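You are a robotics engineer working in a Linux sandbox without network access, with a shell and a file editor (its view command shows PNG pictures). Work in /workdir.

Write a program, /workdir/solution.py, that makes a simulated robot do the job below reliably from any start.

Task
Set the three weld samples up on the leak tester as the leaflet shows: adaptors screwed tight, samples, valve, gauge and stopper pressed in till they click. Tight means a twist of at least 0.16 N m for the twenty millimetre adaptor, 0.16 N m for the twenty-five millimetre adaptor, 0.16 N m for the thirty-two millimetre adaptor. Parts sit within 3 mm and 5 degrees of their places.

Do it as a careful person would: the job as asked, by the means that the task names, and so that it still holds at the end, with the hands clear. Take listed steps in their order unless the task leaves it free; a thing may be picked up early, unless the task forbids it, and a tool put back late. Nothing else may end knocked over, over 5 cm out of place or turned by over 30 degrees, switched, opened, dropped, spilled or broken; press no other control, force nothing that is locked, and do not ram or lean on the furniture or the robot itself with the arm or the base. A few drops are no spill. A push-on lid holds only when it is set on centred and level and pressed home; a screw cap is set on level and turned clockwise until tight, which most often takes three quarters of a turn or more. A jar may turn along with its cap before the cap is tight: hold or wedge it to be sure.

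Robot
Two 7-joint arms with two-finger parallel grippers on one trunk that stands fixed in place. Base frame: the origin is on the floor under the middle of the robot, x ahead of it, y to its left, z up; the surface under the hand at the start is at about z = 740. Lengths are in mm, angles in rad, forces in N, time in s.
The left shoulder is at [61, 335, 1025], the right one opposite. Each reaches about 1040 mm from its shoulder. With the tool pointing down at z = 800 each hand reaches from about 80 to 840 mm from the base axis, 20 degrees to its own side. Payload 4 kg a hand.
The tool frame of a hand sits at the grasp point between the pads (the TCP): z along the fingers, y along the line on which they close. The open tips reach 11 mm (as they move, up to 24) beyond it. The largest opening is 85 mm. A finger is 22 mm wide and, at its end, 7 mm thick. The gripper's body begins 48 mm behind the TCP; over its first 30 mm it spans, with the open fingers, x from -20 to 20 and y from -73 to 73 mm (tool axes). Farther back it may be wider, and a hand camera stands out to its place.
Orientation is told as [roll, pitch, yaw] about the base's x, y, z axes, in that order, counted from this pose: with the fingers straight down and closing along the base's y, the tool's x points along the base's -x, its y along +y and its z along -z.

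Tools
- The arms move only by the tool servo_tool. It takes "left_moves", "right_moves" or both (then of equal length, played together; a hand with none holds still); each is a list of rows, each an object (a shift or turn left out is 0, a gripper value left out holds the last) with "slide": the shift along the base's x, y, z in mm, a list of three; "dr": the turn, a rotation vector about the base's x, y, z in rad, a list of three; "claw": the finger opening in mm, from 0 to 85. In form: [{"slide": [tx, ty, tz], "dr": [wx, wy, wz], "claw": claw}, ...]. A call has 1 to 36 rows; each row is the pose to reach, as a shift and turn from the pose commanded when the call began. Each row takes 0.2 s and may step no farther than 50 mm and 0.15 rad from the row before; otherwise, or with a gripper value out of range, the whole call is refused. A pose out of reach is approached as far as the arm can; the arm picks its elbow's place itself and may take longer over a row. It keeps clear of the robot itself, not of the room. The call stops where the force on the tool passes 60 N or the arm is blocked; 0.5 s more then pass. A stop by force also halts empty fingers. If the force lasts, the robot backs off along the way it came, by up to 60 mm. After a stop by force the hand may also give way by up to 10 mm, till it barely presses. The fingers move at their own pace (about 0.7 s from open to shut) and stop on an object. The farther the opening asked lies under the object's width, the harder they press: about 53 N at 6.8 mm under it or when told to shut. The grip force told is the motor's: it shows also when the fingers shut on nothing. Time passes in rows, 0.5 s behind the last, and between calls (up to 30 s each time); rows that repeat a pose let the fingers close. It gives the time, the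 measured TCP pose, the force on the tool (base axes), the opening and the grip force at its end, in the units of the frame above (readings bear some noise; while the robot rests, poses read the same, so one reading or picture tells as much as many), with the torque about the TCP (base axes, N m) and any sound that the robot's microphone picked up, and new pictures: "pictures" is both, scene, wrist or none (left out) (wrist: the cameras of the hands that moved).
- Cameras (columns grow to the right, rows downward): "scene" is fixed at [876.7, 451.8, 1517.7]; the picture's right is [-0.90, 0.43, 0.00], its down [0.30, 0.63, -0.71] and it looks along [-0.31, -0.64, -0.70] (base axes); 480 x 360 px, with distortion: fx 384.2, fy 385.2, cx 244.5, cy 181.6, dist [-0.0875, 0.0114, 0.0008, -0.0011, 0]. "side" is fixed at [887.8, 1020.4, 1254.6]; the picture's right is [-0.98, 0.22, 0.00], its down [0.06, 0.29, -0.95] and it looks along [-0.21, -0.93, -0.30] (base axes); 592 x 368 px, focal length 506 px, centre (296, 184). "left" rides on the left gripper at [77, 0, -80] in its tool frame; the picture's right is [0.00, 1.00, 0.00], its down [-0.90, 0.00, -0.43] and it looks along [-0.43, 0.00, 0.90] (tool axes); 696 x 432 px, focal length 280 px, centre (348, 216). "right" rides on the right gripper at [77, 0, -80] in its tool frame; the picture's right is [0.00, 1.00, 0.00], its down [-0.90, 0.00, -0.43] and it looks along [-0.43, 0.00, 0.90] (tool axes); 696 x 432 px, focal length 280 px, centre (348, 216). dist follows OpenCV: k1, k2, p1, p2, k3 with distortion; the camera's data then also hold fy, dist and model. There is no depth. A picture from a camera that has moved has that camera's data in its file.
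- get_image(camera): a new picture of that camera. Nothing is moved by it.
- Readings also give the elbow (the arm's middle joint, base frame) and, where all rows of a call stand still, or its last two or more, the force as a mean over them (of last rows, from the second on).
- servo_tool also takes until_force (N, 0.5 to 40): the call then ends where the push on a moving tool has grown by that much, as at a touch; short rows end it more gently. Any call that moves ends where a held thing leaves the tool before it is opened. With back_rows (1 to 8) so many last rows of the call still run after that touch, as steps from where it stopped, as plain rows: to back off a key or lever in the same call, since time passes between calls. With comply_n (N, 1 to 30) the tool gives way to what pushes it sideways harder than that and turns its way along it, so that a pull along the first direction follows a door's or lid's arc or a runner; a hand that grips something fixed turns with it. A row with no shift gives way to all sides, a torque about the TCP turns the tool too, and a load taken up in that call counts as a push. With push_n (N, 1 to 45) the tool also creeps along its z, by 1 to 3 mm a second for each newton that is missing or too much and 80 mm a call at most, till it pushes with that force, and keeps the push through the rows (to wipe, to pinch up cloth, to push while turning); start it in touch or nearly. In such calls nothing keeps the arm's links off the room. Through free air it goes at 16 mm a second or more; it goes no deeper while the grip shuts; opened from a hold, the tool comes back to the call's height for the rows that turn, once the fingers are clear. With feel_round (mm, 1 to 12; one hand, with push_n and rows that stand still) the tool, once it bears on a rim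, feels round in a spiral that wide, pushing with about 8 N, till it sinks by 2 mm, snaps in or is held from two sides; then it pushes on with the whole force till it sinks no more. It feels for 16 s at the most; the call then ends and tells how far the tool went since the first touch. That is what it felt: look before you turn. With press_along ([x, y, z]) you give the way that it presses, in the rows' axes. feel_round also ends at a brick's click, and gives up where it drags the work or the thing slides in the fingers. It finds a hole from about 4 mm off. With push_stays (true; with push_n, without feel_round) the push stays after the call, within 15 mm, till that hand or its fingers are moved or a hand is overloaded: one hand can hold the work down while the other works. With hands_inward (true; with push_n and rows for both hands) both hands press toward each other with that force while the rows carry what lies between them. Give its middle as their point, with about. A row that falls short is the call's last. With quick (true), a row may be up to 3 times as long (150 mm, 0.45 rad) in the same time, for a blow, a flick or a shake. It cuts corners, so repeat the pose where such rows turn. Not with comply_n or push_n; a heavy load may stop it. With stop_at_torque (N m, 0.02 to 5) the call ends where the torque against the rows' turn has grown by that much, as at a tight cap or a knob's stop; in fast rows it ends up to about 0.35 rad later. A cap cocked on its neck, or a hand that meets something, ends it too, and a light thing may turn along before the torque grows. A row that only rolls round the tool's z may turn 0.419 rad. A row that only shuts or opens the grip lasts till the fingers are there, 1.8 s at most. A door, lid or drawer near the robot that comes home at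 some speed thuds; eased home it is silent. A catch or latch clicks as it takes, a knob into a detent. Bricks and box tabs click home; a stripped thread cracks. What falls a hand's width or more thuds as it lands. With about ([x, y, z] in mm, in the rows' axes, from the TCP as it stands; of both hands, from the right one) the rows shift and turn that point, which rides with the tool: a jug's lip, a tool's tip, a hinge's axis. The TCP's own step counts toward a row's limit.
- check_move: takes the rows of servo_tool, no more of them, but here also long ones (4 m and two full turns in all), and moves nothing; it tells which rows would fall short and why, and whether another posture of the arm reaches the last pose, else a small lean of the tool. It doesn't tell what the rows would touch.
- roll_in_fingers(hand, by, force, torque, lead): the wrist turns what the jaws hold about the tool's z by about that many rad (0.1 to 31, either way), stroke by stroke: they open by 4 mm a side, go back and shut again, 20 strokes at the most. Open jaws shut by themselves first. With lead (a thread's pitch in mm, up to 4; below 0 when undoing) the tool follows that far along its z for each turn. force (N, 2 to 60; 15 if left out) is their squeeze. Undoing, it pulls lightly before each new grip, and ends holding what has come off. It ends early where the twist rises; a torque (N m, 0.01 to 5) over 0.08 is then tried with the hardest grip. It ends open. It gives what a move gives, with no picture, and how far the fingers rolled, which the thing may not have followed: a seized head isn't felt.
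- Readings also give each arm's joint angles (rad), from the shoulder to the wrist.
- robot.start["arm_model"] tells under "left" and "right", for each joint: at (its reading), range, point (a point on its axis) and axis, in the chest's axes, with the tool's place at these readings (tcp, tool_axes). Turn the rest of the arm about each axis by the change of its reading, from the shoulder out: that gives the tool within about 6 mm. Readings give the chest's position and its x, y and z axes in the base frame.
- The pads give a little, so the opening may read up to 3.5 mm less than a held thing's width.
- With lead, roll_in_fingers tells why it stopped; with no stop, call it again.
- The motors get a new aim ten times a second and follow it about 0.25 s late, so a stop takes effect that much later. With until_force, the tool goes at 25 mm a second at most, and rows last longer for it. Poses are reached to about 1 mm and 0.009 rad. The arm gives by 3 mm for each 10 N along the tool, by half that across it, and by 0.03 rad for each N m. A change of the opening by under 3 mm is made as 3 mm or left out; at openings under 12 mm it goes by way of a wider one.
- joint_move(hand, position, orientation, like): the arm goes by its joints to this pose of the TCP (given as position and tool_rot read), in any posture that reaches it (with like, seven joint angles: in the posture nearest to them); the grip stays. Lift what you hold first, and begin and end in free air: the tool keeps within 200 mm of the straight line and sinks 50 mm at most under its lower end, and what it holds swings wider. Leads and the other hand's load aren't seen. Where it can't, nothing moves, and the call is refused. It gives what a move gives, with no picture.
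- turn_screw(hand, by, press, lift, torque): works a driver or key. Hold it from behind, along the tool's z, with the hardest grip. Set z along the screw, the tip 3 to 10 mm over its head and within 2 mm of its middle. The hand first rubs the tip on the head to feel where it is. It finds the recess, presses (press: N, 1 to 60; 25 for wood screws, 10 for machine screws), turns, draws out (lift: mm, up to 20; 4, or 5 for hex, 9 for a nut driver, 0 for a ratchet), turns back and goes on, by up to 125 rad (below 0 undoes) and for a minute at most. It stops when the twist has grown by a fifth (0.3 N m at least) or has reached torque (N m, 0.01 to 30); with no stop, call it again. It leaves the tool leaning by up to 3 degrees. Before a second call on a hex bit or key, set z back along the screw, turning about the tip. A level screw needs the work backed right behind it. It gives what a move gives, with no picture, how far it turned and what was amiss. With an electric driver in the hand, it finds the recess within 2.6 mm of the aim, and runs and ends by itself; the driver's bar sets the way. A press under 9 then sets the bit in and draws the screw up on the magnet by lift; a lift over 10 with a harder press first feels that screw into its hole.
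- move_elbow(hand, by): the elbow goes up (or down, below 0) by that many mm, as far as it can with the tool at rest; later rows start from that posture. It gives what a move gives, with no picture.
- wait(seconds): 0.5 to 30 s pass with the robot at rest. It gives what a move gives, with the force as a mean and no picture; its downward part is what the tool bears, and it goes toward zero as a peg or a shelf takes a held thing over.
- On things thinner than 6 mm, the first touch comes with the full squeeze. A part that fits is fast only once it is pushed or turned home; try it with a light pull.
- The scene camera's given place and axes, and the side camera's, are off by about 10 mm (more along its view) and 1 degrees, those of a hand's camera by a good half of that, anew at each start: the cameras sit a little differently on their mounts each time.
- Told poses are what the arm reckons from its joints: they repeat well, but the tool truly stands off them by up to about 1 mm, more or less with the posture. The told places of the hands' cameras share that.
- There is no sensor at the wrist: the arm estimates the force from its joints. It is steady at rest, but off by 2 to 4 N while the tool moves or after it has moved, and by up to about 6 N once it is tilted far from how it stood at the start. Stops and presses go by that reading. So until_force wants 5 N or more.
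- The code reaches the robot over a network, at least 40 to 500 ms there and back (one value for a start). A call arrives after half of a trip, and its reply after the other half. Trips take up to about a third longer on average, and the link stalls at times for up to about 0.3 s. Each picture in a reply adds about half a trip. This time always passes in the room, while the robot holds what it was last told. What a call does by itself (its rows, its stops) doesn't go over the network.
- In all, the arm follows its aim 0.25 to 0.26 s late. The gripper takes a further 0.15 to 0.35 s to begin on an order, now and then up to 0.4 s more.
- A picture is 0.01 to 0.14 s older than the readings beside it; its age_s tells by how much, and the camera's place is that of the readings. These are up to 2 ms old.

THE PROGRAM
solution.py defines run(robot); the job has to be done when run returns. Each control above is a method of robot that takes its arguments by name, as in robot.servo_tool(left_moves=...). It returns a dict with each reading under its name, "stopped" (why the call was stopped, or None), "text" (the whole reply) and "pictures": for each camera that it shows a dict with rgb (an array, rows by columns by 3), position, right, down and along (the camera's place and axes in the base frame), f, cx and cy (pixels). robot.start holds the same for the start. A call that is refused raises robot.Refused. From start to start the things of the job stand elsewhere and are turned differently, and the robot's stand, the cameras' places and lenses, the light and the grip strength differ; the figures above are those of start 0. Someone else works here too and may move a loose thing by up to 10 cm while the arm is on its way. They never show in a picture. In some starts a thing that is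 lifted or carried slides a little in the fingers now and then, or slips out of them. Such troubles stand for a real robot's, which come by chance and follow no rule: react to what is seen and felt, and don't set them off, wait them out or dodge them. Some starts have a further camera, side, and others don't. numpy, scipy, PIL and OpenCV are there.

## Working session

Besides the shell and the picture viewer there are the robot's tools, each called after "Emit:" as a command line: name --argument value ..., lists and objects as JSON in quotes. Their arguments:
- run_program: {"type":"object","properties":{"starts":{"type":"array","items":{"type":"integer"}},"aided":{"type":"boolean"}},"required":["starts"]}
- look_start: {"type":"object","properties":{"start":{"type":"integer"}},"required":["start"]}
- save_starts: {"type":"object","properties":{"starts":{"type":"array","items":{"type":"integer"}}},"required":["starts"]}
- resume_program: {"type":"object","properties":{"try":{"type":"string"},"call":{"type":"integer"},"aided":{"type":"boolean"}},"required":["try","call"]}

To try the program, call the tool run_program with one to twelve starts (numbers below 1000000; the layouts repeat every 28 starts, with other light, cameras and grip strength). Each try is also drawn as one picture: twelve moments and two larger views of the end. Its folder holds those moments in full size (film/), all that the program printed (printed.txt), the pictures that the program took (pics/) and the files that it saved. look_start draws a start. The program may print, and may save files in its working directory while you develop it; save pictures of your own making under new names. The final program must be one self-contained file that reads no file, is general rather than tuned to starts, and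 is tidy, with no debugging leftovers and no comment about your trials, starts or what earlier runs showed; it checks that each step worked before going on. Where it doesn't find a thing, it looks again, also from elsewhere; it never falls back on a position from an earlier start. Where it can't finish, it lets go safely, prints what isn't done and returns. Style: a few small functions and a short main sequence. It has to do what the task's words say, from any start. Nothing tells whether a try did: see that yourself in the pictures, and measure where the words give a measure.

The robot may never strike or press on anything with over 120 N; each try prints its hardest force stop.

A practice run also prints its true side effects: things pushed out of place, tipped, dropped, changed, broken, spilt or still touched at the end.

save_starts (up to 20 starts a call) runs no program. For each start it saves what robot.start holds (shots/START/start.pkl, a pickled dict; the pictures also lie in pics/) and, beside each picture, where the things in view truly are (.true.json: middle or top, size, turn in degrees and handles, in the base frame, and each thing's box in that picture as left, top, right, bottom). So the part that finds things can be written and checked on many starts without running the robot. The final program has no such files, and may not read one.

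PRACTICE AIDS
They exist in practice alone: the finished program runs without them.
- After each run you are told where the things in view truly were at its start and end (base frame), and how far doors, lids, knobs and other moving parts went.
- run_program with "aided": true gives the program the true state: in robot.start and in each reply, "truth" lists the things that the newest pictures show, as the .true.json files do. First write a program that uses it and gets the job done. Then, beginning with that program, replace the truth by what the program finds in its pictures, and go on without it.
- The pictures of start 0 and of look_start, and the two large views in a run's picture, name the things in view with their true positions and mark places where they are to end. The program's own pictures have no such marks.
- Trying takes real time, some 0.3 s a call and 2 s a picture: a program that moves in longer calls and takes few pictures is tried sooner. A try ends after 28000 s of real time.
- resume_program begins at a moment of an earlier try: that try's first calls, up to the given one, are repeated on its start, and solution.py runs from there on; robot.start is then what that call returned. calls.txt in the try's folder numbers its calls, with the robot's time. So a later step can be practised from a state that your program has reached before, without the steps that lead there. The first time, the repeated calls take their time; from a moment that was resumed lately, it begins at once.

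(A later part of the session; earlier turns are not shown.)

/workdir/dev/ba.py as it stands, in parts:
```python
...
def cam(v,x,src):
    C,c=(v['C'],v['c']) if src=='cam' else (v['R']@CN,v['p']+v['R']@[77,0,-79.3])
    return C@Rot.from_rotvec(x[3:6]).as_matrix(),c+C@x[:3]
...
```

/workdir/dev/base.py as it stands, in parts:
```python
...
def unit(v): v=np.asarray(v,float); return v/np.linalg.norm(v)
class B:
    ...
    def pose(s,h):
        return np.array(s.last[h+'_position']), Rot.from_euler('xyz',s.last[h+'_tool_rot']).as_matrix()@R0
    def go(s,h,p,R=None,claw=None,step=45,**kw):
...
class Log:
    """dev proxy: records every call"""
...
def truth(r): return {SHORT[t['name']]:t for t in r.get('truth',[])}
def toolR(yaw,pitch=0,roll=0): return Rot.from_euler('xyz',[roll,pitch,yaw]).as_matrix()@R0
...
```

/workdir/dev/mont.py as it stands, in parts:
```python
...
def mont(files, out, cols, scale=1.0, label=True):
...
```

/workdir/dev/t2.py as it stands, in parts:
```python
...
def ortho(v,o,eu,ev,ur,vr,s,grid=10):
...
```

View /workdir/dev/m.png

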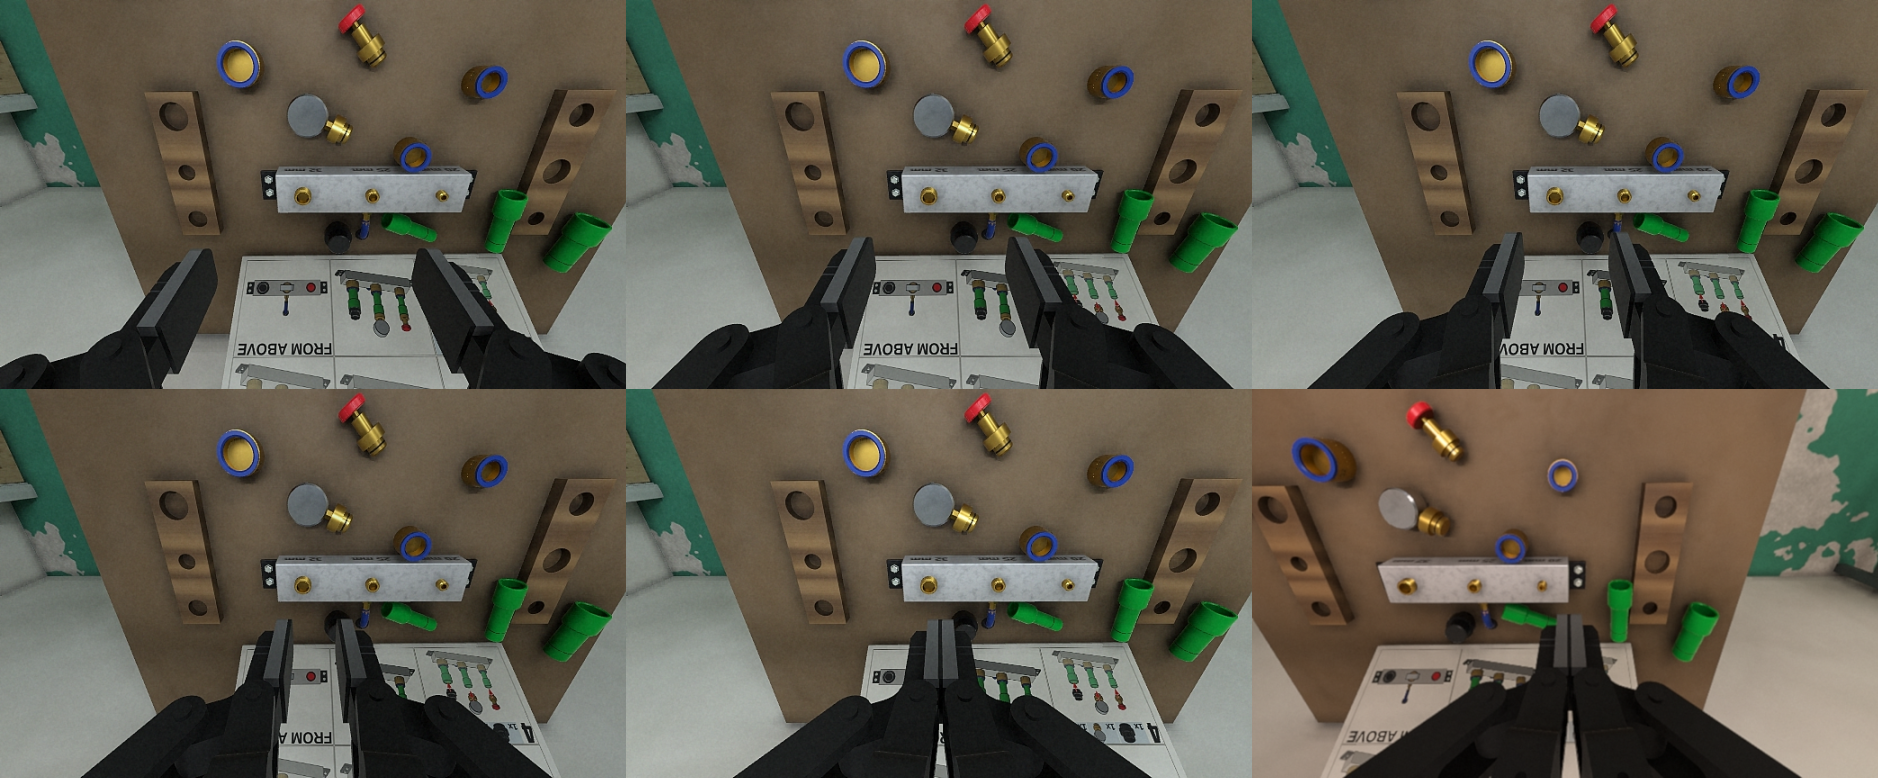

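```bash
cd /workdir; cat > dev/t3.py <<'E'
import sys; sys.path.insert(0,'dev')
from t2 import *
a=ortho(V[17],[0,0,772],[0,1,0],[1,0,0],(-200,150),(470,630),2.7)
b=ortho(V[7],[0,0,772],[0,1,0],[1,0,0],(-200,150),(470,630),2.7)
c=ortho(V[21],[521,0,0],[0,1,0],[0,0,1],(-140,90),(760,800),8,5)
d=ortho(V[3],[0,0,756],[0,1,0],[1,0,0],(-330,300),(350,670),3)
top=np.hstack([a,b]); W=top.shape[1]
pad=lambda i:np.pad(i,((0,0),(0,max(0,W-i.shape[1])),(0,0)))[:,:W]
cv2.imwrite('dev/m.png',np.vstack([top,pad(c),pad(d)]))
E
python3 dev/t3.py
```

```text
(no output)
```

View /workdir/dev/m.png

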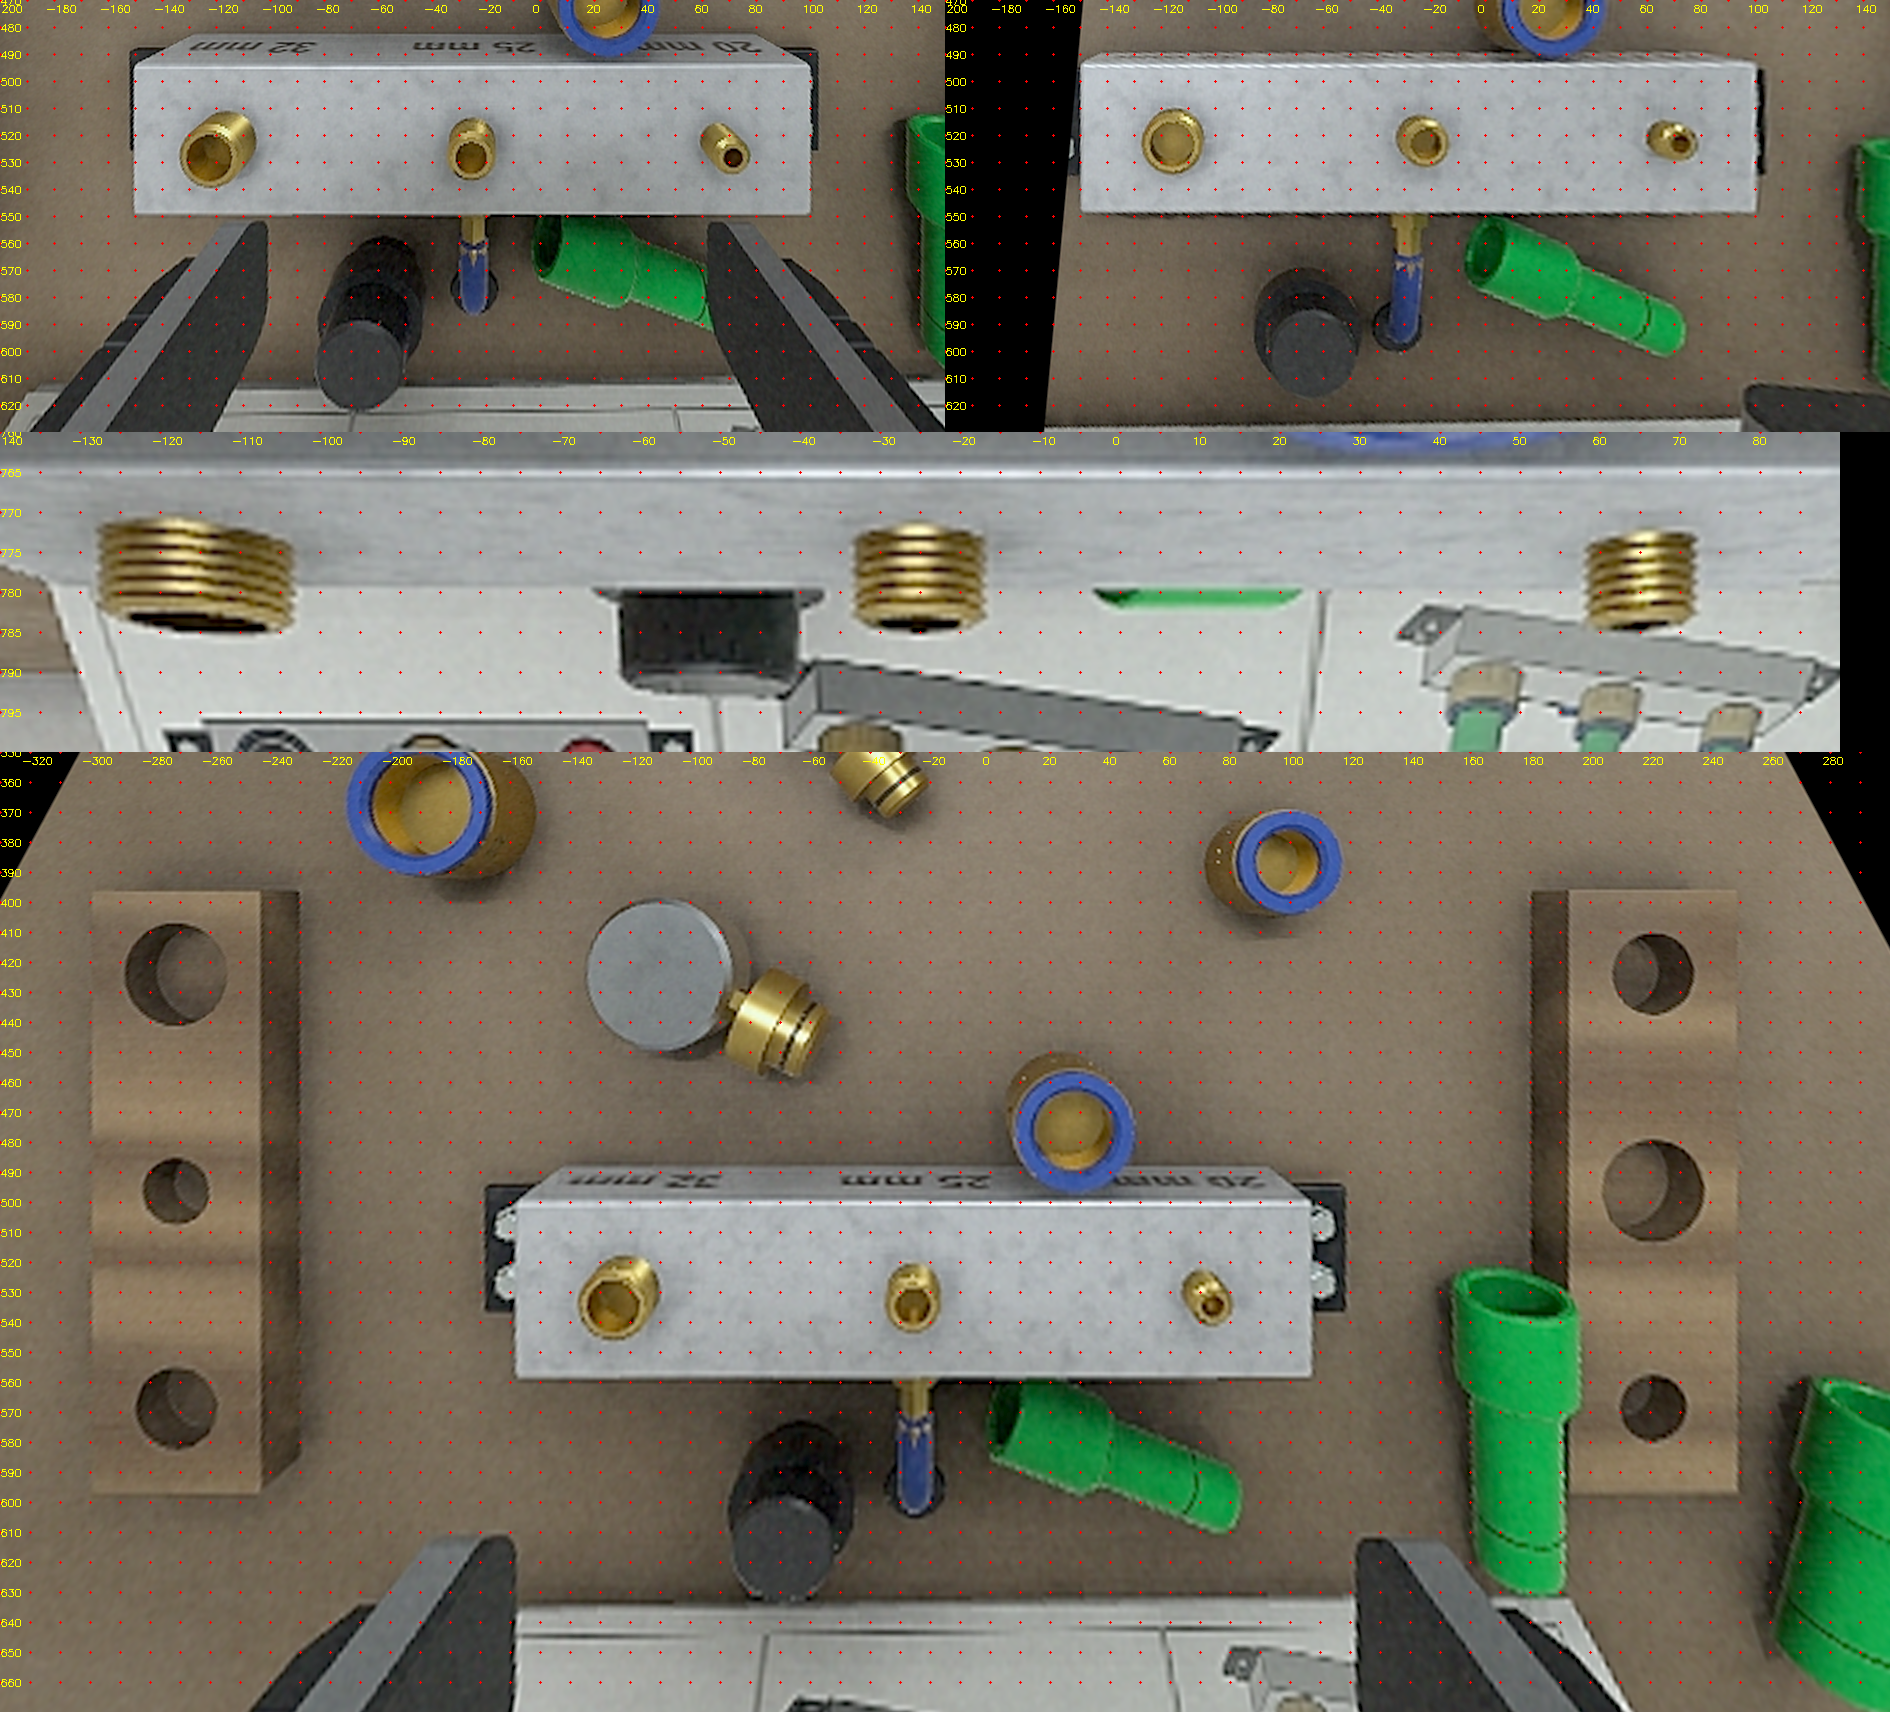

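```bash
cd /workdir; cat >> dev/base.py <<'E'
def show(tag,r,h='right'):
    std=('t','stopped','text','truth','pictures','chest position','chest axes')
    ex={k:v for k,v in r.items() if k not in std and not k.startswith('left_') and not k.startswith('right_') and 'allow' not in k}
    print(tag,'t',r['t'],r[h+'_position'],r[h+'_tool_rot'],'F',r[h+'_force'],'T',r[h+'_torque'],'gap',r[h+'_finger_gap'],r[h+'_grip_force'],r['stopped'] or '',ex or '')
E
cat dev/base.py > solution.py; cat >> solution.py <<'E'
def run(robot):
    robot=Log(robot); b=B(robot); T=truth(robot.start)
    b.go('left',[400,450,1100])
    def S(tag,**kw):
        b.last=robot.servo_tool(**kw); show(tag,b.last); return b.last
    def tr(n):
        r=robot.get_image(camera='right'); t=truth(r).get(n); print('   ',n,t and (t['centre'],t['yaw'],t['tilt']))
    for n,y,w in [('a20',64.5,34),('a32',-115.5,46)]:
        c=np.array(T[n]['centre'])
        b.go('right',c+[0,0,100],toolR(0),claw=w+16)
        b.go('right',c+[0,0,13],toolR(0)); show('pre',b.last)
        S('grip',right_moves=[{'claw':w-8}]*2)
        b.go('right',c+[0,0,80],toolR(0)); tr(n)
        b.go('right',[521,y,830],toolR(0)); tr(n)
        b.go('right',[521,y,817],toolR(0)); show('above',b.last); tr(n)
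        S('touch',right_moves=[{'slide':[0,0,-k]} for k in range(1,14)],until_force=6); tr(n)
        for i in range(5):
            b.last=robot.roll_in_fingers(hand='right',by=6.3,force=15,torque=0.25,lead=2); show('roll',b.last); tr(n)
            if i==0: print(b.last['text'])
            if 'no stop' not in b.last['text'] and 'tight' in b.last['text']: break
        b.go('right',[521,y,880],toolR(0),claw=70); tr(n)
E
```

```text
(no output)
```

Emit:
run_program --starts '[6]' --aided true

```text
start 6: the program ran to its end; ended at 297 s after 47 calls; force stops 0; side effects: none; picture: runs/005_start6/film.png
truly, at the start (base frame, mm): twenty millimetre adaptor middle [386.0, 94.0, 756.0], turned -20.0 degrees; twenty millimetre weld sample middle [585.0, 43.0, 754.0], turned 82.0 degrees; bleed valve middle [343.0, -45.0, 755.0], turned 40.0 degrees; twenty-five millimetre adaptor middle [471.0, 26.0, 756.0], turned 96.0 degrees; twenty-five millimetre weld sample middle [576.0, 176.0, 756.0], turned 74.0 degrees; pressure gauge middle [429.0, -94.0, 755.0], turned -25.0 degrees; thirty-two millimetre adaptor middle [368.0, -181.0, 756.0], turned -94.0 degrees; thirty-two millimetre weld sample middle [611.0, 290.0, 760.0], turned -4.0 degrees; blanking stopper middle [597.0, -65.0, 760.0], turned 154.0 degrees; leaflet middle [740.0, -7.0, 873.0], turned -89.0 degrees
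truly, at the end (base frame, mm): twenty millimetre adaptor middle [520.0, 65.0, 790.0], turned -120.0 degrees; twenty millimetre weld sample middle [585.0, 43.0, 754.0], turned 82.0 degrees; bleed valve middle [343.0, -45.0, 755.0], turned 40.0 degrees; twenty-five millimetre adaptor middle [471.0, 26.0, 756.0], turned 96.0 degrees; twenty-five millimetre weld sample middle [576.0, 176.0, 756.0], turned 74.0 degrees; pressure gauge middle [429.0, -94.0, 755.0], turned -25.0 degrees; thirty-two millimetre adaptor middle [520.0, -115.0, 790.0], turned -93.0 degrees; thirty-two millimetre weld sample middle [611.0, 290.0, 760.0], turned -4.0 degrees; blanking stopper middle [597.0, -65.0, 760.0], turned 154.0 degrees; leaflet middle [740.0, -7.0, 873.0], turned -89.0 degrees
0.3  
    a32 ([521.0, -115.0, 805.0], -94.0, 0)
touch t 157.8 [520.9, -115.1, 808.6] [-0.002, 0.0, -0.002] F [1.3, -0.3, -2.9] T [0.1, 0.24, 0.15] gap 45.6 59.1 stopped in row 13 (right hand): the force on the tool changed by as much as was asked; the commanded pose now lies on the row's line, as far along as the tool got {'stopped in row 13 (right hand)': "the force on the tool changed by as much as was asked; the commanded pose now lies on the row's line, as far along as the tool got"}
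    a32 ([520.0, -115.0, 796.0], -95.0, 0)
roll t 191.4 [520.0, -115.1, 802.6] [-0.002, 0.0, -0.005] F [1.3, -1.0, -0.6] T [0.17, 0.05, 0.05] gap 69.2 0.1  {'fingers rolled': 6.283, 'strokes': 3}
    a32 ([520.0, -115.0, 794.0], -97.0, 0)
t: 191.4
left_position: [400.8, 449.6, 1099.8]
left_tool_rot: [0.0, 0.0, 0.002]
left_force: [0.4, -0.6, -2.2]
left_mean force: [0.49, -0.48, -2.32]
left_torque: [0.21, 0.13, -0.18]
left_finger_gap: 85.1
left_grip_force: 0.1
left_joint angles: [-1.325, 0.543, -1.62, 1.534, 0.543, 1.628, 2.873]
left_elbow: [100.1, 538.0, 1388.0]
right_position: [520.0, -115.1, 802.6]
right_tool_rot: [-0.002, 0.0, -0.005]
right_force: [1.3, -1.0, -0.6]
right_mean force: [1.21, -1.07, -0.62]
right_torque: [0.17, 0.05, 0.05]
right_finger_gap: 69.2
right_grip_force: 0.1
right_joint angles: [1.031, 0.993, 1.089, 1.634, -0.958, 1.134, -2.829]
right_elbow: [249.8, -29.1, 1250.2]
chest position: [-0.1, -0.0, 1024.8]
chest axes: [[1.0, 0.0, 0.0], [0.0, 1.0, 0.0], [0.0, 0.0, 1.0]]
fingers rolled: 6.283
strokes: 3
roll t 225.4 [519.9, -115.1, 800.2] [0.004, -0.002, -0.012] F [1.3, 0.3, 0.1] T [-0.06, 0.2, 0.2] gap 68.0 0.1  {'fingers rolled': 6.283, 'strokes': 3}
    a32 ([520.0, -115.0, 792.0], -98.0, 0)
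roll t 267.5 [520.1, -115.0, 799.4] [0.005, 0.0, 1.174] F [1.4, 0.3, 0.6] T [-0.05, 0.24, 0.15] gap 68.9 0.1 the twist at the wrist rose to the torque asked for {'fingers rolled': 5.62, 'strokes': 4}
    a32 ([520.0, -115.0, 790.0], -95.0, 0)
roll t 280.6 [520.3, -114.8, 799.6] [0.003, 0.0, 1.14] F [1.8, -0.1, -0.5] T [-0.03, 0.21, 0.12] gap 68.0 0.0 the twist at the wrist rose to the torque asked for {'fingers rolled': 0.017, 'strokes': 2}
    a32 ([520.0, -115.0, 790.0], -93.0, 0)
roll t 293.6 [520.3, -114.5, 799.8] [0.004, 0.0, 1.082] F [1.4, -0.4, -0.5] T [0.08, 0.16, 0.06] gap 68.3 0.1 the twist at the wrist rose to the torque asked for {'fingers rolled': 0.017, 'strokes': 2}
    a32 ([520.0, -115.0, 790.0], -93.0, 0)
    a32 ([520.0, -115.0, 790.0], -93.0, 0)
```

```bash
cd /workdir; cat $(ls -d runs/* | tail -1)/printed.txt | grep -v '^left_\|^chest' | cut -c1-420
```

```text
pre t 6.4 [386.8, 94.5, 769.7] [0.0, -0.002, 0.0] F [0.8, -0.5, -0.6] T [0.09, -0.06, 0.05] gap 50.4 0.1  
grip t 8.6 [386.8, 93.8, 769.6] [0.002, 0.0, 0.0] F [1.5, -0.3, -0.5] T [-0.01, 0.13, 0.05] gap 33.9 59.9  
    a20 ([385.0, 94.0, 822.0], -20.0, 0)
    a20 ([522.0, 65.0, 816.0], -20.0, 0)
above t 12.6 [521.3, 64.4, 817.5] [-0.002, -0.003, 0.0] F [1.2, -0.5, -0.8] T [0.04, 0.12, 0.01] gap 33.9 59.5  
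    a20 ([521.0, 64.0, 803.0], -20.0, 0)
touch t 15.3 [520.9, 64.4, 810.7] [0.0, -0.003, 0.0] F [0.8, -0.1, -0.2] T [0.16, 0.27, 0.09] gap 33.6 58.5 stopped in row 8 (right hand): the force on the tool changed by as much as was asked; the commanded pose now lies on the row's line, as far along as the tool got {'stopped in row 8 (right hand)': "the force on the tool changed by as much as was asked; the commanded pose now lies on the row's line, as far along 
    a20 ([520.0, 65.0, 797.0], -18.0, 0)
roll t 38.9 [519.7, 65.1, 808.8] [0.007, 0.002, 3.129] F [2.0, 0.3, 0.1] T [-0.12, 0.27, 0.09] gap 50.4 0.0  {'fingers rolled': 6.301, 'strokes': 3}
    a20 ([520.0, 65.0, 794.0], -16.0, 0)
t: 38.9
right_position: [519.7, 65.1, 808.8]
right_tool_rot: [0.007, 0.002, 3.129]
right_force: [2.0, 0.3, 0.1]
right_mean force: [2.0, 0.28, 0.0]
right_torque: [-0.12, 0.27, 0.09]
right_finger_gap: 50.4
right_grip_force: 0.0
right_joint angles: [0.719, 0.925, 0.016, 1.176, -0.007, 1.042, -0.717]
right_elbow: [317.0, -113.0, 1278.0]
fingers rolled: 6.301
strokes: 3
roll t 73.1 [519.2, 65.0, 808.0] [0.012, 0.007, 3.107] F [0.5, -0.2, 1.0] T [0.0, 0.07, 0.02] gap 50.4 0.1  {'fingers rolled': 6.301, 'strokes': 4}
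    a20 ([520.0, 65.0, 793.0], -17.0, 0)
roll t 108.7 [519.7, 65.0, 806.4] [0.014, 0.002, 3.089] F [2.0, -0.6, 0.8] T [0.11, 0.16, 0.12] gap 50.4 0.0  {'fingers rolled': 6.301, 'strokes': 4}
    a20 ([520.0, 65.0, 791.0], -18.0, 0)
roll t 125.4 [520.0, 65.2, 806.0] [0.017, 0.018, 2.403] F [2.0, 0.0, -0.2] T [-0.04, 0.14, 0.05] gap 50.4 0.1 the twist at the wrist rose to the torque asked for {'fingers rolled': 1.518, 'strokes': 3}
    a20 ([520.0, 65.0, 790.0], -118.0, 0)
roll t 138.8 [519.8, 65.2, 805.6] [0.011, 0.016, 2.351] F [1.4, 0.3, 1.4] T [-0.08, 0.1, 0.04] gap 50.4 0.0 the twist at the wrist rose to the torque asked for {'fingers rolled': 0.035, 'strokes': 2}
    a20 ([520.0, 65.0, 790.0], -120.0, 0)
    a20 ([520.0, 65.0, 790.0], -120.0, 0)
pre t 147.5 [368.5, -181.8, 768.8] [-0.007, 0.003, -0.003] F [1.3, -0.9, 0.1] T [0.09, 0.18, 0.0] gap 62.4 0.1  
grip t 150.0 [368.5, -181.3, 768.9] [-0.006, 0.003, -0.002] F [1.7, -1.2, 0.2] T [0.08, 0.22, 0.01] gap 45.9 59.8  
    a32 ([367.0, -180.0, 823.0], -94.0, 0)
    a32 ([521.0, -116.0, 816.0], -94.0, 0)
above t 154.2 [521.4, -115.2, 817.9] [-0.002, 0.0, -0.002] F [2.4, -0.5, -1.9] T [0.15, 0.23, 0.1] gap 45.9 60.3  
    a32 ([521.0, -115.0, 805.0], -94.0, 0)
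touch t 157.8 [520.9, -115.1, 808.6] [-0.002, 0.0, -0.002] F [1.3, -0.3, -2.9] T [0.1, 0.24, 0.15] gap 45.6 59.1 stopped in row 13 (right hand): the force on the tool changed by as much as was asked; the commanded pose now lies on the row's line, as far along as the tool got {'stopped in row 13 (right hand)': "the force on the tool changed by as much as was asked; the commanded pose now lies on the row's line, as far
    a32 ([520.0, -115.0, 796.0], -95.0, 0)
roll t 191.4 [520.0, -115.1, 802.6] [-0.002, 0.0, -0.005] F [1.3, -1.0, -0.6] T [0.17, 0.05, 0.05] gap 69.2 0.1  {'fingers rolled': 6.283, 'strokes': 3}
    a32 ([520.0, -115.0, 794.0], -97.0, 0)
t: 191.4
right_position: [520.0, -115.1, 802.6]
right_tool_rot: [-0.002, 0.0, -0.005]
right_force: [1.3, -1.0, -0.6]
right_mean force: [1.21, -1.07, -0.62]
right_torque: [0.17, 0.05, 0.05]
right_finger_gap: 69.2
right_grip_force: 0.1
right_joint angles: [1.031, 0.993, 1.089, 1.634, -0.958, 1.134, -2.829]
right_elbow: [249.8, -29.1, 1250.2]
fingers rolled: 6.283
strokes: 3
roll t 225.4 [519.9, -115.1, 800.2] [0.004, -0.002, -0.012] F [1.3, 0.3, 0.1] T [-0.06, 0.2, 0.2] gap 68.0 0.1  {'fingers rolled': 6.283, 'strokes': 3}
    a32 ([520.0, -115.0, 792.0], -98.0, 0)
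roll t 267.5 [520.1, -115.0, 799.4] [0.005, 0.0, 1.174] F [1.4, 0.3, 0.6] T [-0.05, 0.24, 0.15] gap 68.9 0.1 the twist at the wrist rose to the torque asked for {'fingers rolled': 5.62, 'strokes': 4}
    a32 ([520.0, -115.0, 790.0], -95.0, 0)
roll t 280.6 [520.3, -114.8, 799.6] [0.003, 0.0, 1.14] F [1.8, -0.1, -0.5] T [-0.03, 0.21, 0.12] gap 68.0 0.0 the twist at the wrist rose to the torque asked for {'fingers rolled': 0.017, 'strokes': 2}
    a32 ([520.0, -115.0, 790.0], -93.0, 0)
roll t 293.6 [520.3, -114.5, 799.8] [0.004, 0.0, 1.082] F [1.4, -0.4, -0.5] T [0.08, 0.16, 0.06] gap 68.3 0.1 the twist at the wrist rose to the torque asked for {'fingers rolled': 0.017, 'strokes': 2}
    a32 ([520.0, -115.0, 790.0], -93.0, 0)
    a32 ([520.0, -115.0, 790.0], -93.0, 0)
```

```bash
cd /workdir; cat > dev/t3.py <<'E'
import sys; sys.path.insert(0,'dev')
from t2 import *; from mont import mont
def side(k,c,a,half,s=5.5,w=34):
    v=V[k]; a=unit(a); d=unit(np.array(c)-cam(v,X,'cam')[1]); n=unit(np.cross(d,a))
    im=ortho(v,c,a,n,(-half,half),(-w,w),s,5); cv2.putText(im,'%d ang %d'%(k,np.degrees(np.arccos(d@a))),(60,im.shape[0]-8),0,0.5,(0,255,0),1); return im
def ax(az,tilt): az,t=np.radians([az,tilt]); return np.array([np.cos(az)*np.sin(t),np.sin(az)*np.sin(t),np.cos(t)])
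print(list(V))
ims=[side(k,[343,-45,755],ax(-145,89),55) for k in (36,38,15)]
ims+=[side(k,[429,-94,755],ax(-115,96),55) for k in (31,17,21)]
ims+=[side(k,[585,43,754],ax(-112,85),55) for k in (7,70,68) if k in V]
ims+=[side(k,[576,176,756],ax(181,86),55) for k in (7,68) if k in V]
ims+=[side(k,[611,290,760],ax(182,85),55) for k in (7,)]
ims+=[side(k,[597,-65,760],[0,0,1],55) for k in (68,70)]
ims+=[side(21,[471,26,756],[0,0,1],55)]
mont(ims,'dev/m.png',3)
E
python3 dev/t3.py
```

```text
[0, 3, 5, 7, 9, 11, 13, 15, 17, 19, 21, 23, 25, 27, 29, 31, 33, 36, 38, 40, 43, 45, 47, 50, 52, 54, 57, 59, 61, 64, 66, 69, 71, 75, 76, 77, 78, 79]Traceback (most recent call last):
  File "/workdir/dev/t3.py", line 13, in <module>
    ims+=[side(k,[597,-65,760],[0,0,1],55) for k in (68,70)]
          ~~~~^^^^^^^^^^^^^^^^^^^^^^^^^^^^
  File "/workdir/dev/t3.py", line 4, in side
    v=V[k]; a=unit(a); d=unit(np.array(c)-cam(v,X,'cam')[1]); n=unit(np.cross(d,a))
      ~^^^
KeyError: 68
```

```bash
cd /workdir; sed -i 's/(7,70,68)/(7,69,71)/; s/(7,68)/(7,69)/; s/(68,70)/(64,66)/' dev/t3.py; python3 dev/t3.py
```

```text
[0, 3, 5, 7, 9, 11, 13, 15, 17, 19, 21, 23, 25, 27, 29, 31, 33, 36, 38, 40, 43, 45, 47, 50, 52, 54, 57, 59, 61, 64, 66, 69, 71, 75, 76, 77, 78, 79]
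```

View /workdir/dev/m.png

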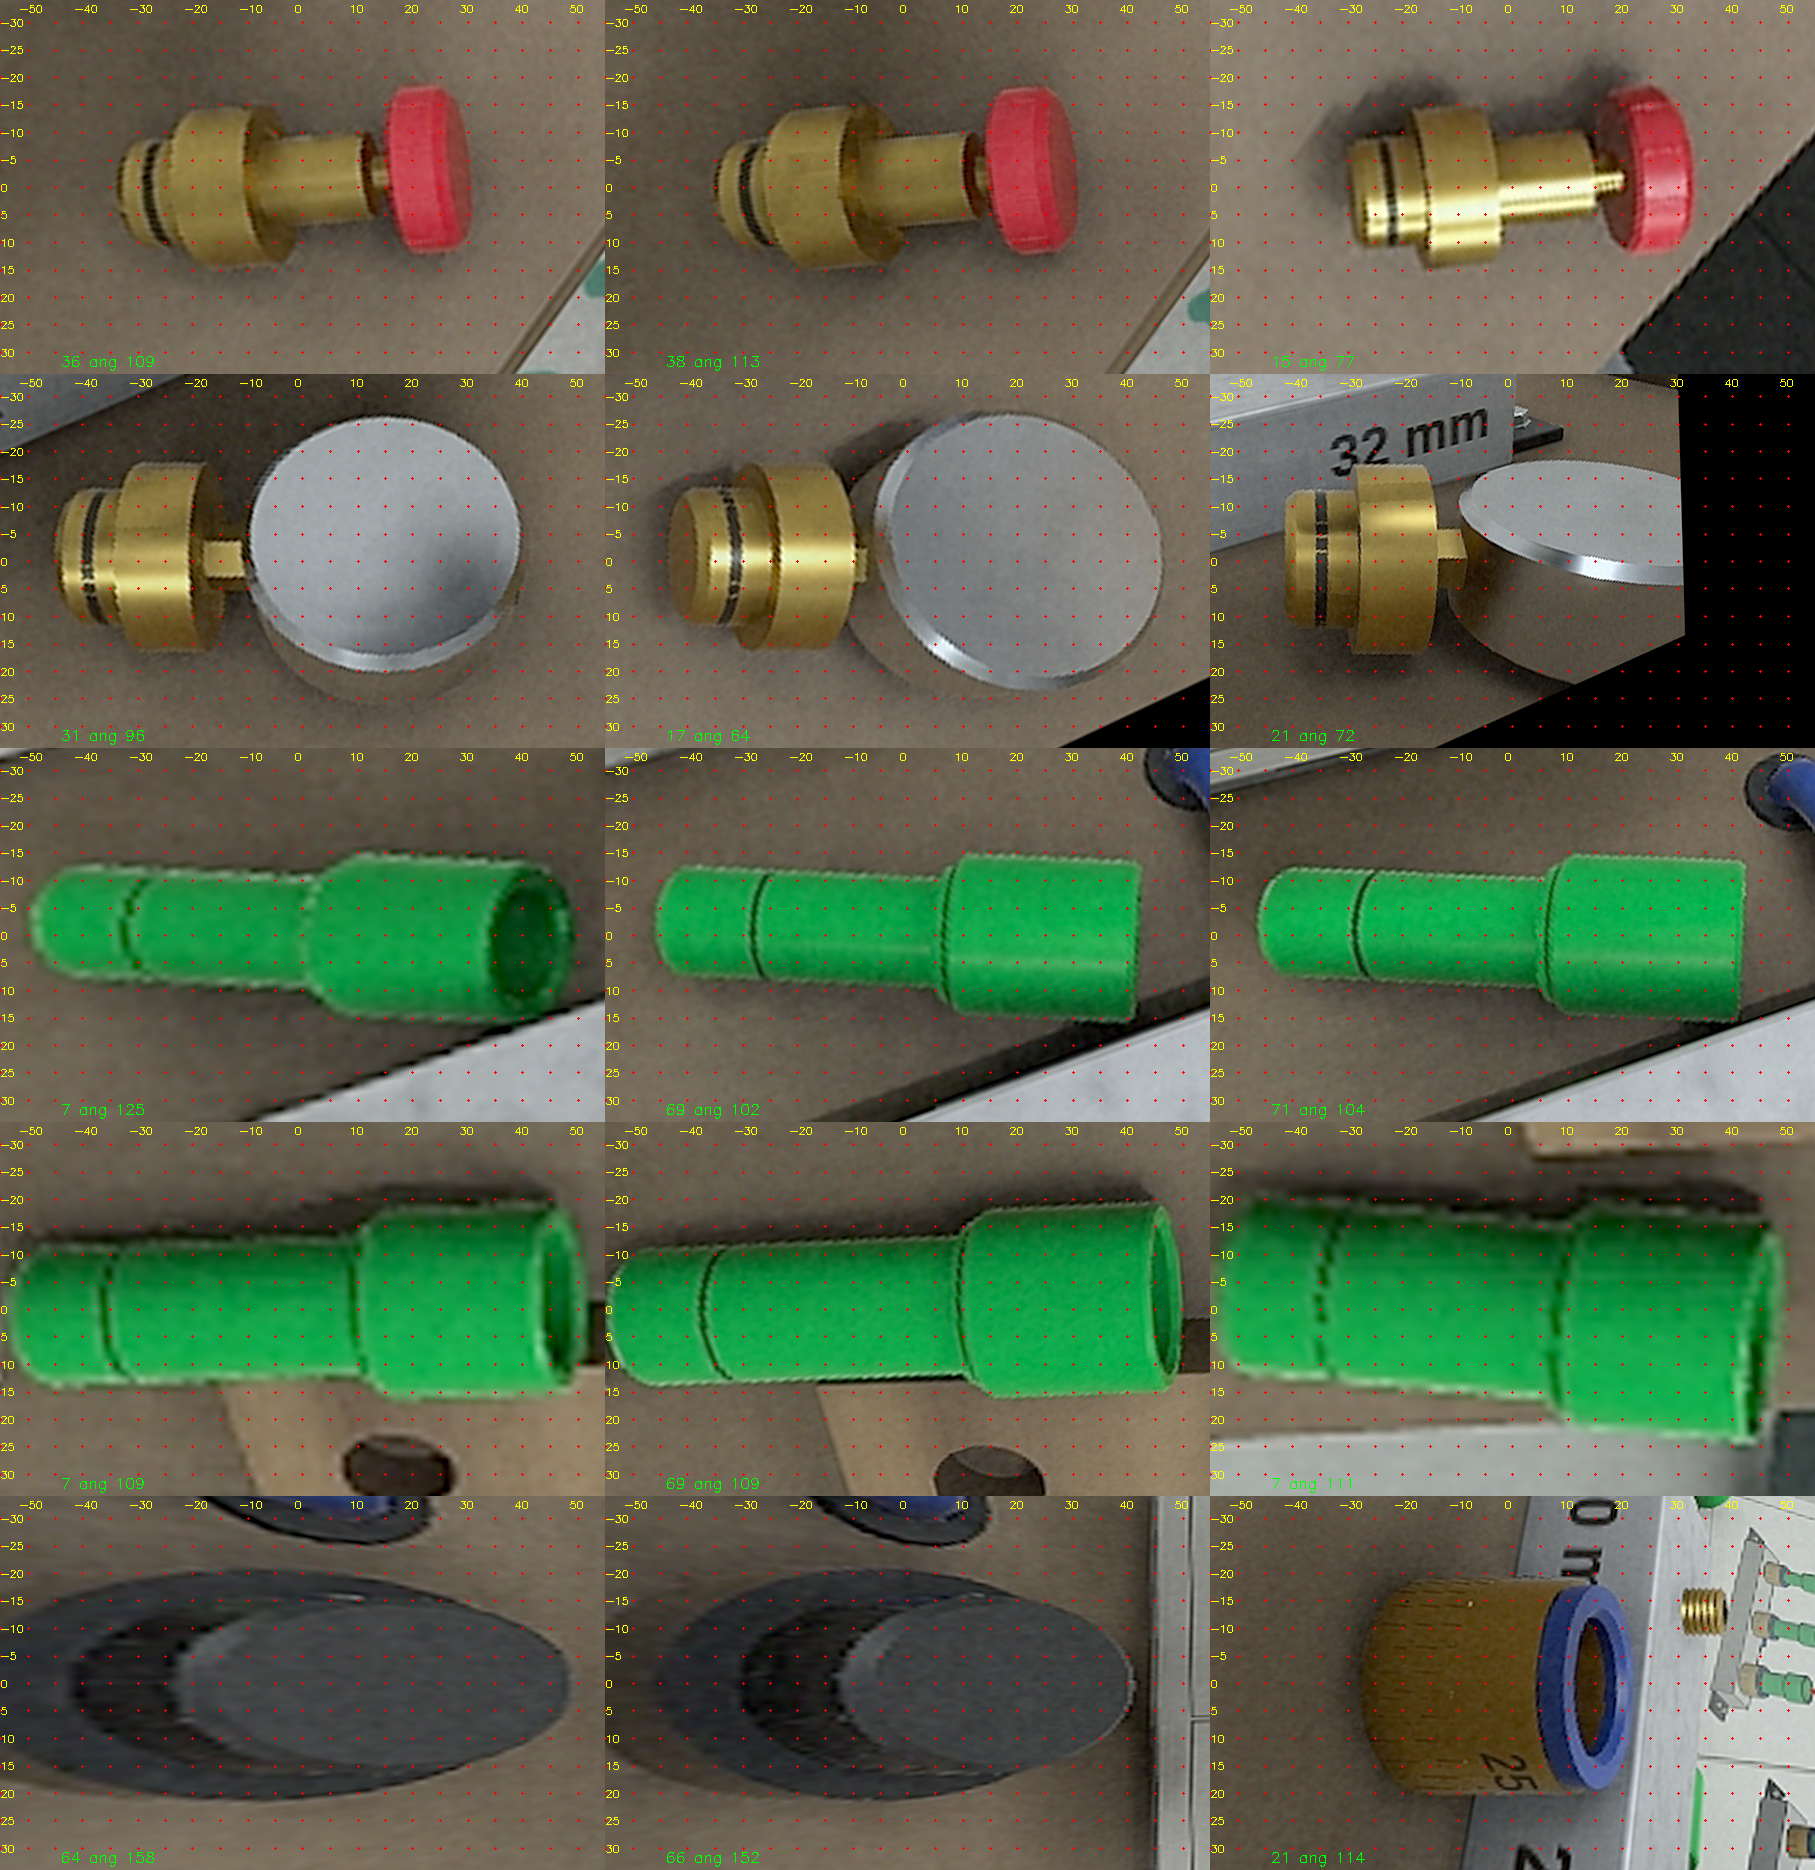

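```bash
cd /workdir; sed -i "s/and 'allow' not in k}/and 'allow' not in k and not k.startswith('stopped in')}/; s/r\['stopped'\] or '',ex or '')/(r['stopped'] or '')[:150],ex or '')/" dev/base.py; cat dev/base.py > solution.py; cat >> solution.py <<'E'
def ax(az,tilt): az,t=np.radians([az,tilt]); return np.array([np.cos(az)*np.sin(t),np.sin(az)*np.sin(t),np.cos(t)])
def run(robot):
    robot=Log(robot); b=B(robot); h='left'
    def S(tag,**kw):
        b.last=robot.servo_tool(**kw); show(tag,b.last,h); return b.last
    def tr(n):
        r=robot.get_image(camera=h); t=truth(r).get(n); print('   ',n,t and (t['centre'],t['yaw'],t['tilt']))
    b.go('right',[400,-450,1000])
    a=ax(176,85); c=np.array([611,290,760.]); g=c+a*29
    n=unit(np.array([0,0,-1])+a*a[2]); th=np.radians(40)
    z=-a*np.cos(th)+n*np.sin(th); y=unit(np.cross(a,n)); x=np.cross(y,z)
    if x[2]<0: x,y=-x,-y
    R=np.array([x,y,z]).T; p=g-9*z
    b.go(h,[500,290,950],toolR(1.5),claw=60)
    b.go(h,[500,290,900],toolR(3.0))
    b.go(h,p-60*z,R); tr('s32')
    b.go(h,p,R); show('pre',b.last,h); print(b.last['left_joint angles'])
    S('grip',left_moves=[{'claw':30}]*2)
    inh=R.T@(c-45*a-p); 
    b.go(h,p+[0,0,100],R); tr('s32')
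    b.go(h,[450,200,930],toolR(3.0))
    b.go(h,[450,100,930],toolR(1.5))
    b.go(h,[450,0,930],toolR(0))
    R2=toolR(0,-th); print(R2@R.T@a)
    b.go(h,np.array([520.3,-115,830])-R2@inh,R2); tr('s32')
    b.go(h,np.array([520.3,-115,810])-R2@inh,R2); show('above',b.last,h); tr('s32'); print(b.last['left_joint angles'])
    S('touch',left_moves=[{'slide':[0,0,-k]} for k in range(1,28)],until_force=8); tr('s32')
    for i in range(6):
        S('push',left_moves=[{'slide':[0,0,-k]} for k in (1,2,3,3,3)]); tr('s32')
        if b.last['left_force'][2]>40: break
    S('back',left_moves=[{'slide':[0,0,k]} for k in (3,6,6,6)]); tr('s32')
    S('open',left_moves=[{'claw':65}]*2); tr('s32')
    b.go(h,b.pose(h)[0]-60*R2[:,2],R2); tr('s32')
E
```

```text
(no output)
```

Emit:
resume_program --try "005_start6" --call 46 --aided true

```text
start 6: the program ran to its end; ended at 348 s after 36 calls; force stops 0; side effects: none; picture: runs/006_start6/film.png
truly, at the start (base frame, mm): twenty millimetre adaptor middle [386.0, 94.0, 756.0], turned -20.0 degrees; twenty millimetre weld sample middle [585.0, 43.0, 754.0], turned 82.0 degrees; bleed valve middle [343.0, -45.0, 755.0], turned 40.0 degrees; twenty-five millimetre adaptor middle [471.0, 26.0, 756.0], turned 96.0 degrees; twenty-five millimetre weld sample middle [576.0, 176.0, 756.0], turned 74.0 degrees; pressure gauge middle [429.0, -94.0, 755.0], turned -25.0 degrees; thirty-two millimetre adaptor middle [368.0, -181.0, 756.0], turned -94.0 degrees; thirty-two millimetre weld sample middle [611.0, 290.0, 760.0], turned -4.0 degrees; blanking stopper middle [597.0, -65.0, 760.0], turned 154.0 degrees; leaflet middle [740.0, -7.0, 873.0], turned -89.0 degrees
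truly, at the end (base frame, mm): twenty millimetre adaptor middle [520.0, 65.0, 790.0], turned -120.0 degrees; twenty millimetre weld sample middle [585.0, 43.0, 754.0], turned 82.0 degrees; bleed valve middle [343.0, -45.0, 755.0], turned 40.0 degrees; twenty-five millimetre adaptor middle [471.0, 26.0, 756.0], turned 96.0 degrees; twenty-five millimetre weld sample middle [576.0, 176.0, 756.0], turned 74.0 degrees; pressure gauge middle [429.0, -94.0, 755.0], turned -25.0 degrees; thirty-two millimetre adaptor middle [520.0, -115.0, 790.0], turned -93.0 degrees; thirty-two millimetre weld sample middle [520.0, -115.0, 835.0], turned 172.0 degrees; blanking stopper middle [597.0, -65.0, 760.0], turned 154.0 degrees; leaflet middle [740.0, -7.0, 873.0], turned -89.0 degrees
    s32 ([611.0, 290.0, 760.0], -4.0, 85)
pre t 310.1 [576.3, 291.7, 769.0] [-0.002, 0.784, 3.068] F [-0.9, 2.3, 2.6] T [-0.23, -0.02, -0.16] gap 60.5 0.0  
[0.321, 0.873, 0.333, 2.354, 0.206, -0.864, -0.337]
grip t 311.6 [575.4, 291.0, 769.1] [-0.002, 0.784, 3.068] F [0.4, 2.2, 1.5] T [-0.19, 0.18, -0.22] gap 40.9 56.4  
    s32 ([613.0, 290.0, 859.0], -66.0, 85)
[4.34310870e-17 1.04876532e-17 1.00000000e+00]
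    s32 ([521.0, -115.0, 874.0], 172.0, 1)
above t 324.3 [514.3, -115.2, 891.0] [0.007, -0.701, -0.005] F [0.9, 1.7, -1.0] T [0.01, 0.17, -0.07] gap 40.9 56.4  
    s32 ([520.0, -116.0, 854.0], 172.0, 1)
[0.768, 0.792, -0.478, 1.56, 1.311, 0.976, 1.203]
touch t 330.4 [514.2, -115.6, 871.8] [0.006, -0.7, -0.003] F [2.3, 1.9, 1.8] T [-0.21, 0.44, -0.11] gap 40.9 56.0 stopped in row 25 (left hand): the force on the tool changed by as much as was asked; the commanded pose now lies on the row's line, as far along as t 
    s32 ([520.0, -116.0, 835.0], 172.0, 1)
push t 332.4 [514.2, -115.6, 871.7] [0.005, -0.701, -0.002] F [1.5, 3.1, 5.9] T [-0.24, 0.44, -0.11] gap 40.9 56.4  
    s32 ([521.0, -116.0, 835.0], 172.0, 1)
push t 334.3 [514.1, -115.6, 871.6] [0.003, -0.705, -0.002] F [0.4, 4.2, 10.1] T [-0.19, 0.46, -0.08] gap 40.9 56.0  
    s32 ([520.0, -116.0, 834.0], 172.0, 1)
push t 336.3 [513.9, -115.6, 871.4] [0.003, -0.707, -0.002] F [-0.6, 5.3, 14.2] T [-0.14, 0.47, -0.09] gap 40.9 55.9  
    s32 ([520.0, -116.0, 834.0], 172.0, 1)
push t 338.3 [513.8, -115.6, 871.3] [0.005, -0.708, 0.0] F [-1.5, 6.3, 18.4] T [-0.05, 0.52, -0.08] gap 40.9 55.9  
    s32 ([520.0, -116.0, 834.0], 172.0, 1)
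push t 340.3 [513.7, -115.8, 871.2] [0.005, -0.71, 0.0] F [-2.6, 7.4, 22.4] T [0.02, 0.53, -0.08] gap 40.9 56.3  
    s32 ([520.0, -116.0, 834.0], 172.0, 1)
push t 342.3 [513.8, -115.7, 871.1] [0.005, -0.712, 0.0] F [-3.1, 8.0, 25.2] T [0.06, 0.55, -0.07] gap 40.9 55.5  
    s32 ([520.0, -116.0, 834.0], 172.0, 1)
back t 344.1 [514.1, -115.7, 871.2] [0.007, -0.709, -0.002] F [-1.3, 6.3, 18.3] T [-0.03, 0.51, -0.09] gap 40.9 56.6  
    s32 ([521.0, -116.0, 834.0], 172.0, 1)
open t 346.7 [513.6, -115.7, 871.6] [0.005, -0.709, -0.002] F [1.9, 1.5, 0.7] T [-0.19, 0.38, -0.24] gap 65.5 0.0  
    s32 ([520.0, -115.0, 835.0], 172.0, 0)
    s32 ([520.0, -115.0, 835.0], 172.0, 0)
```

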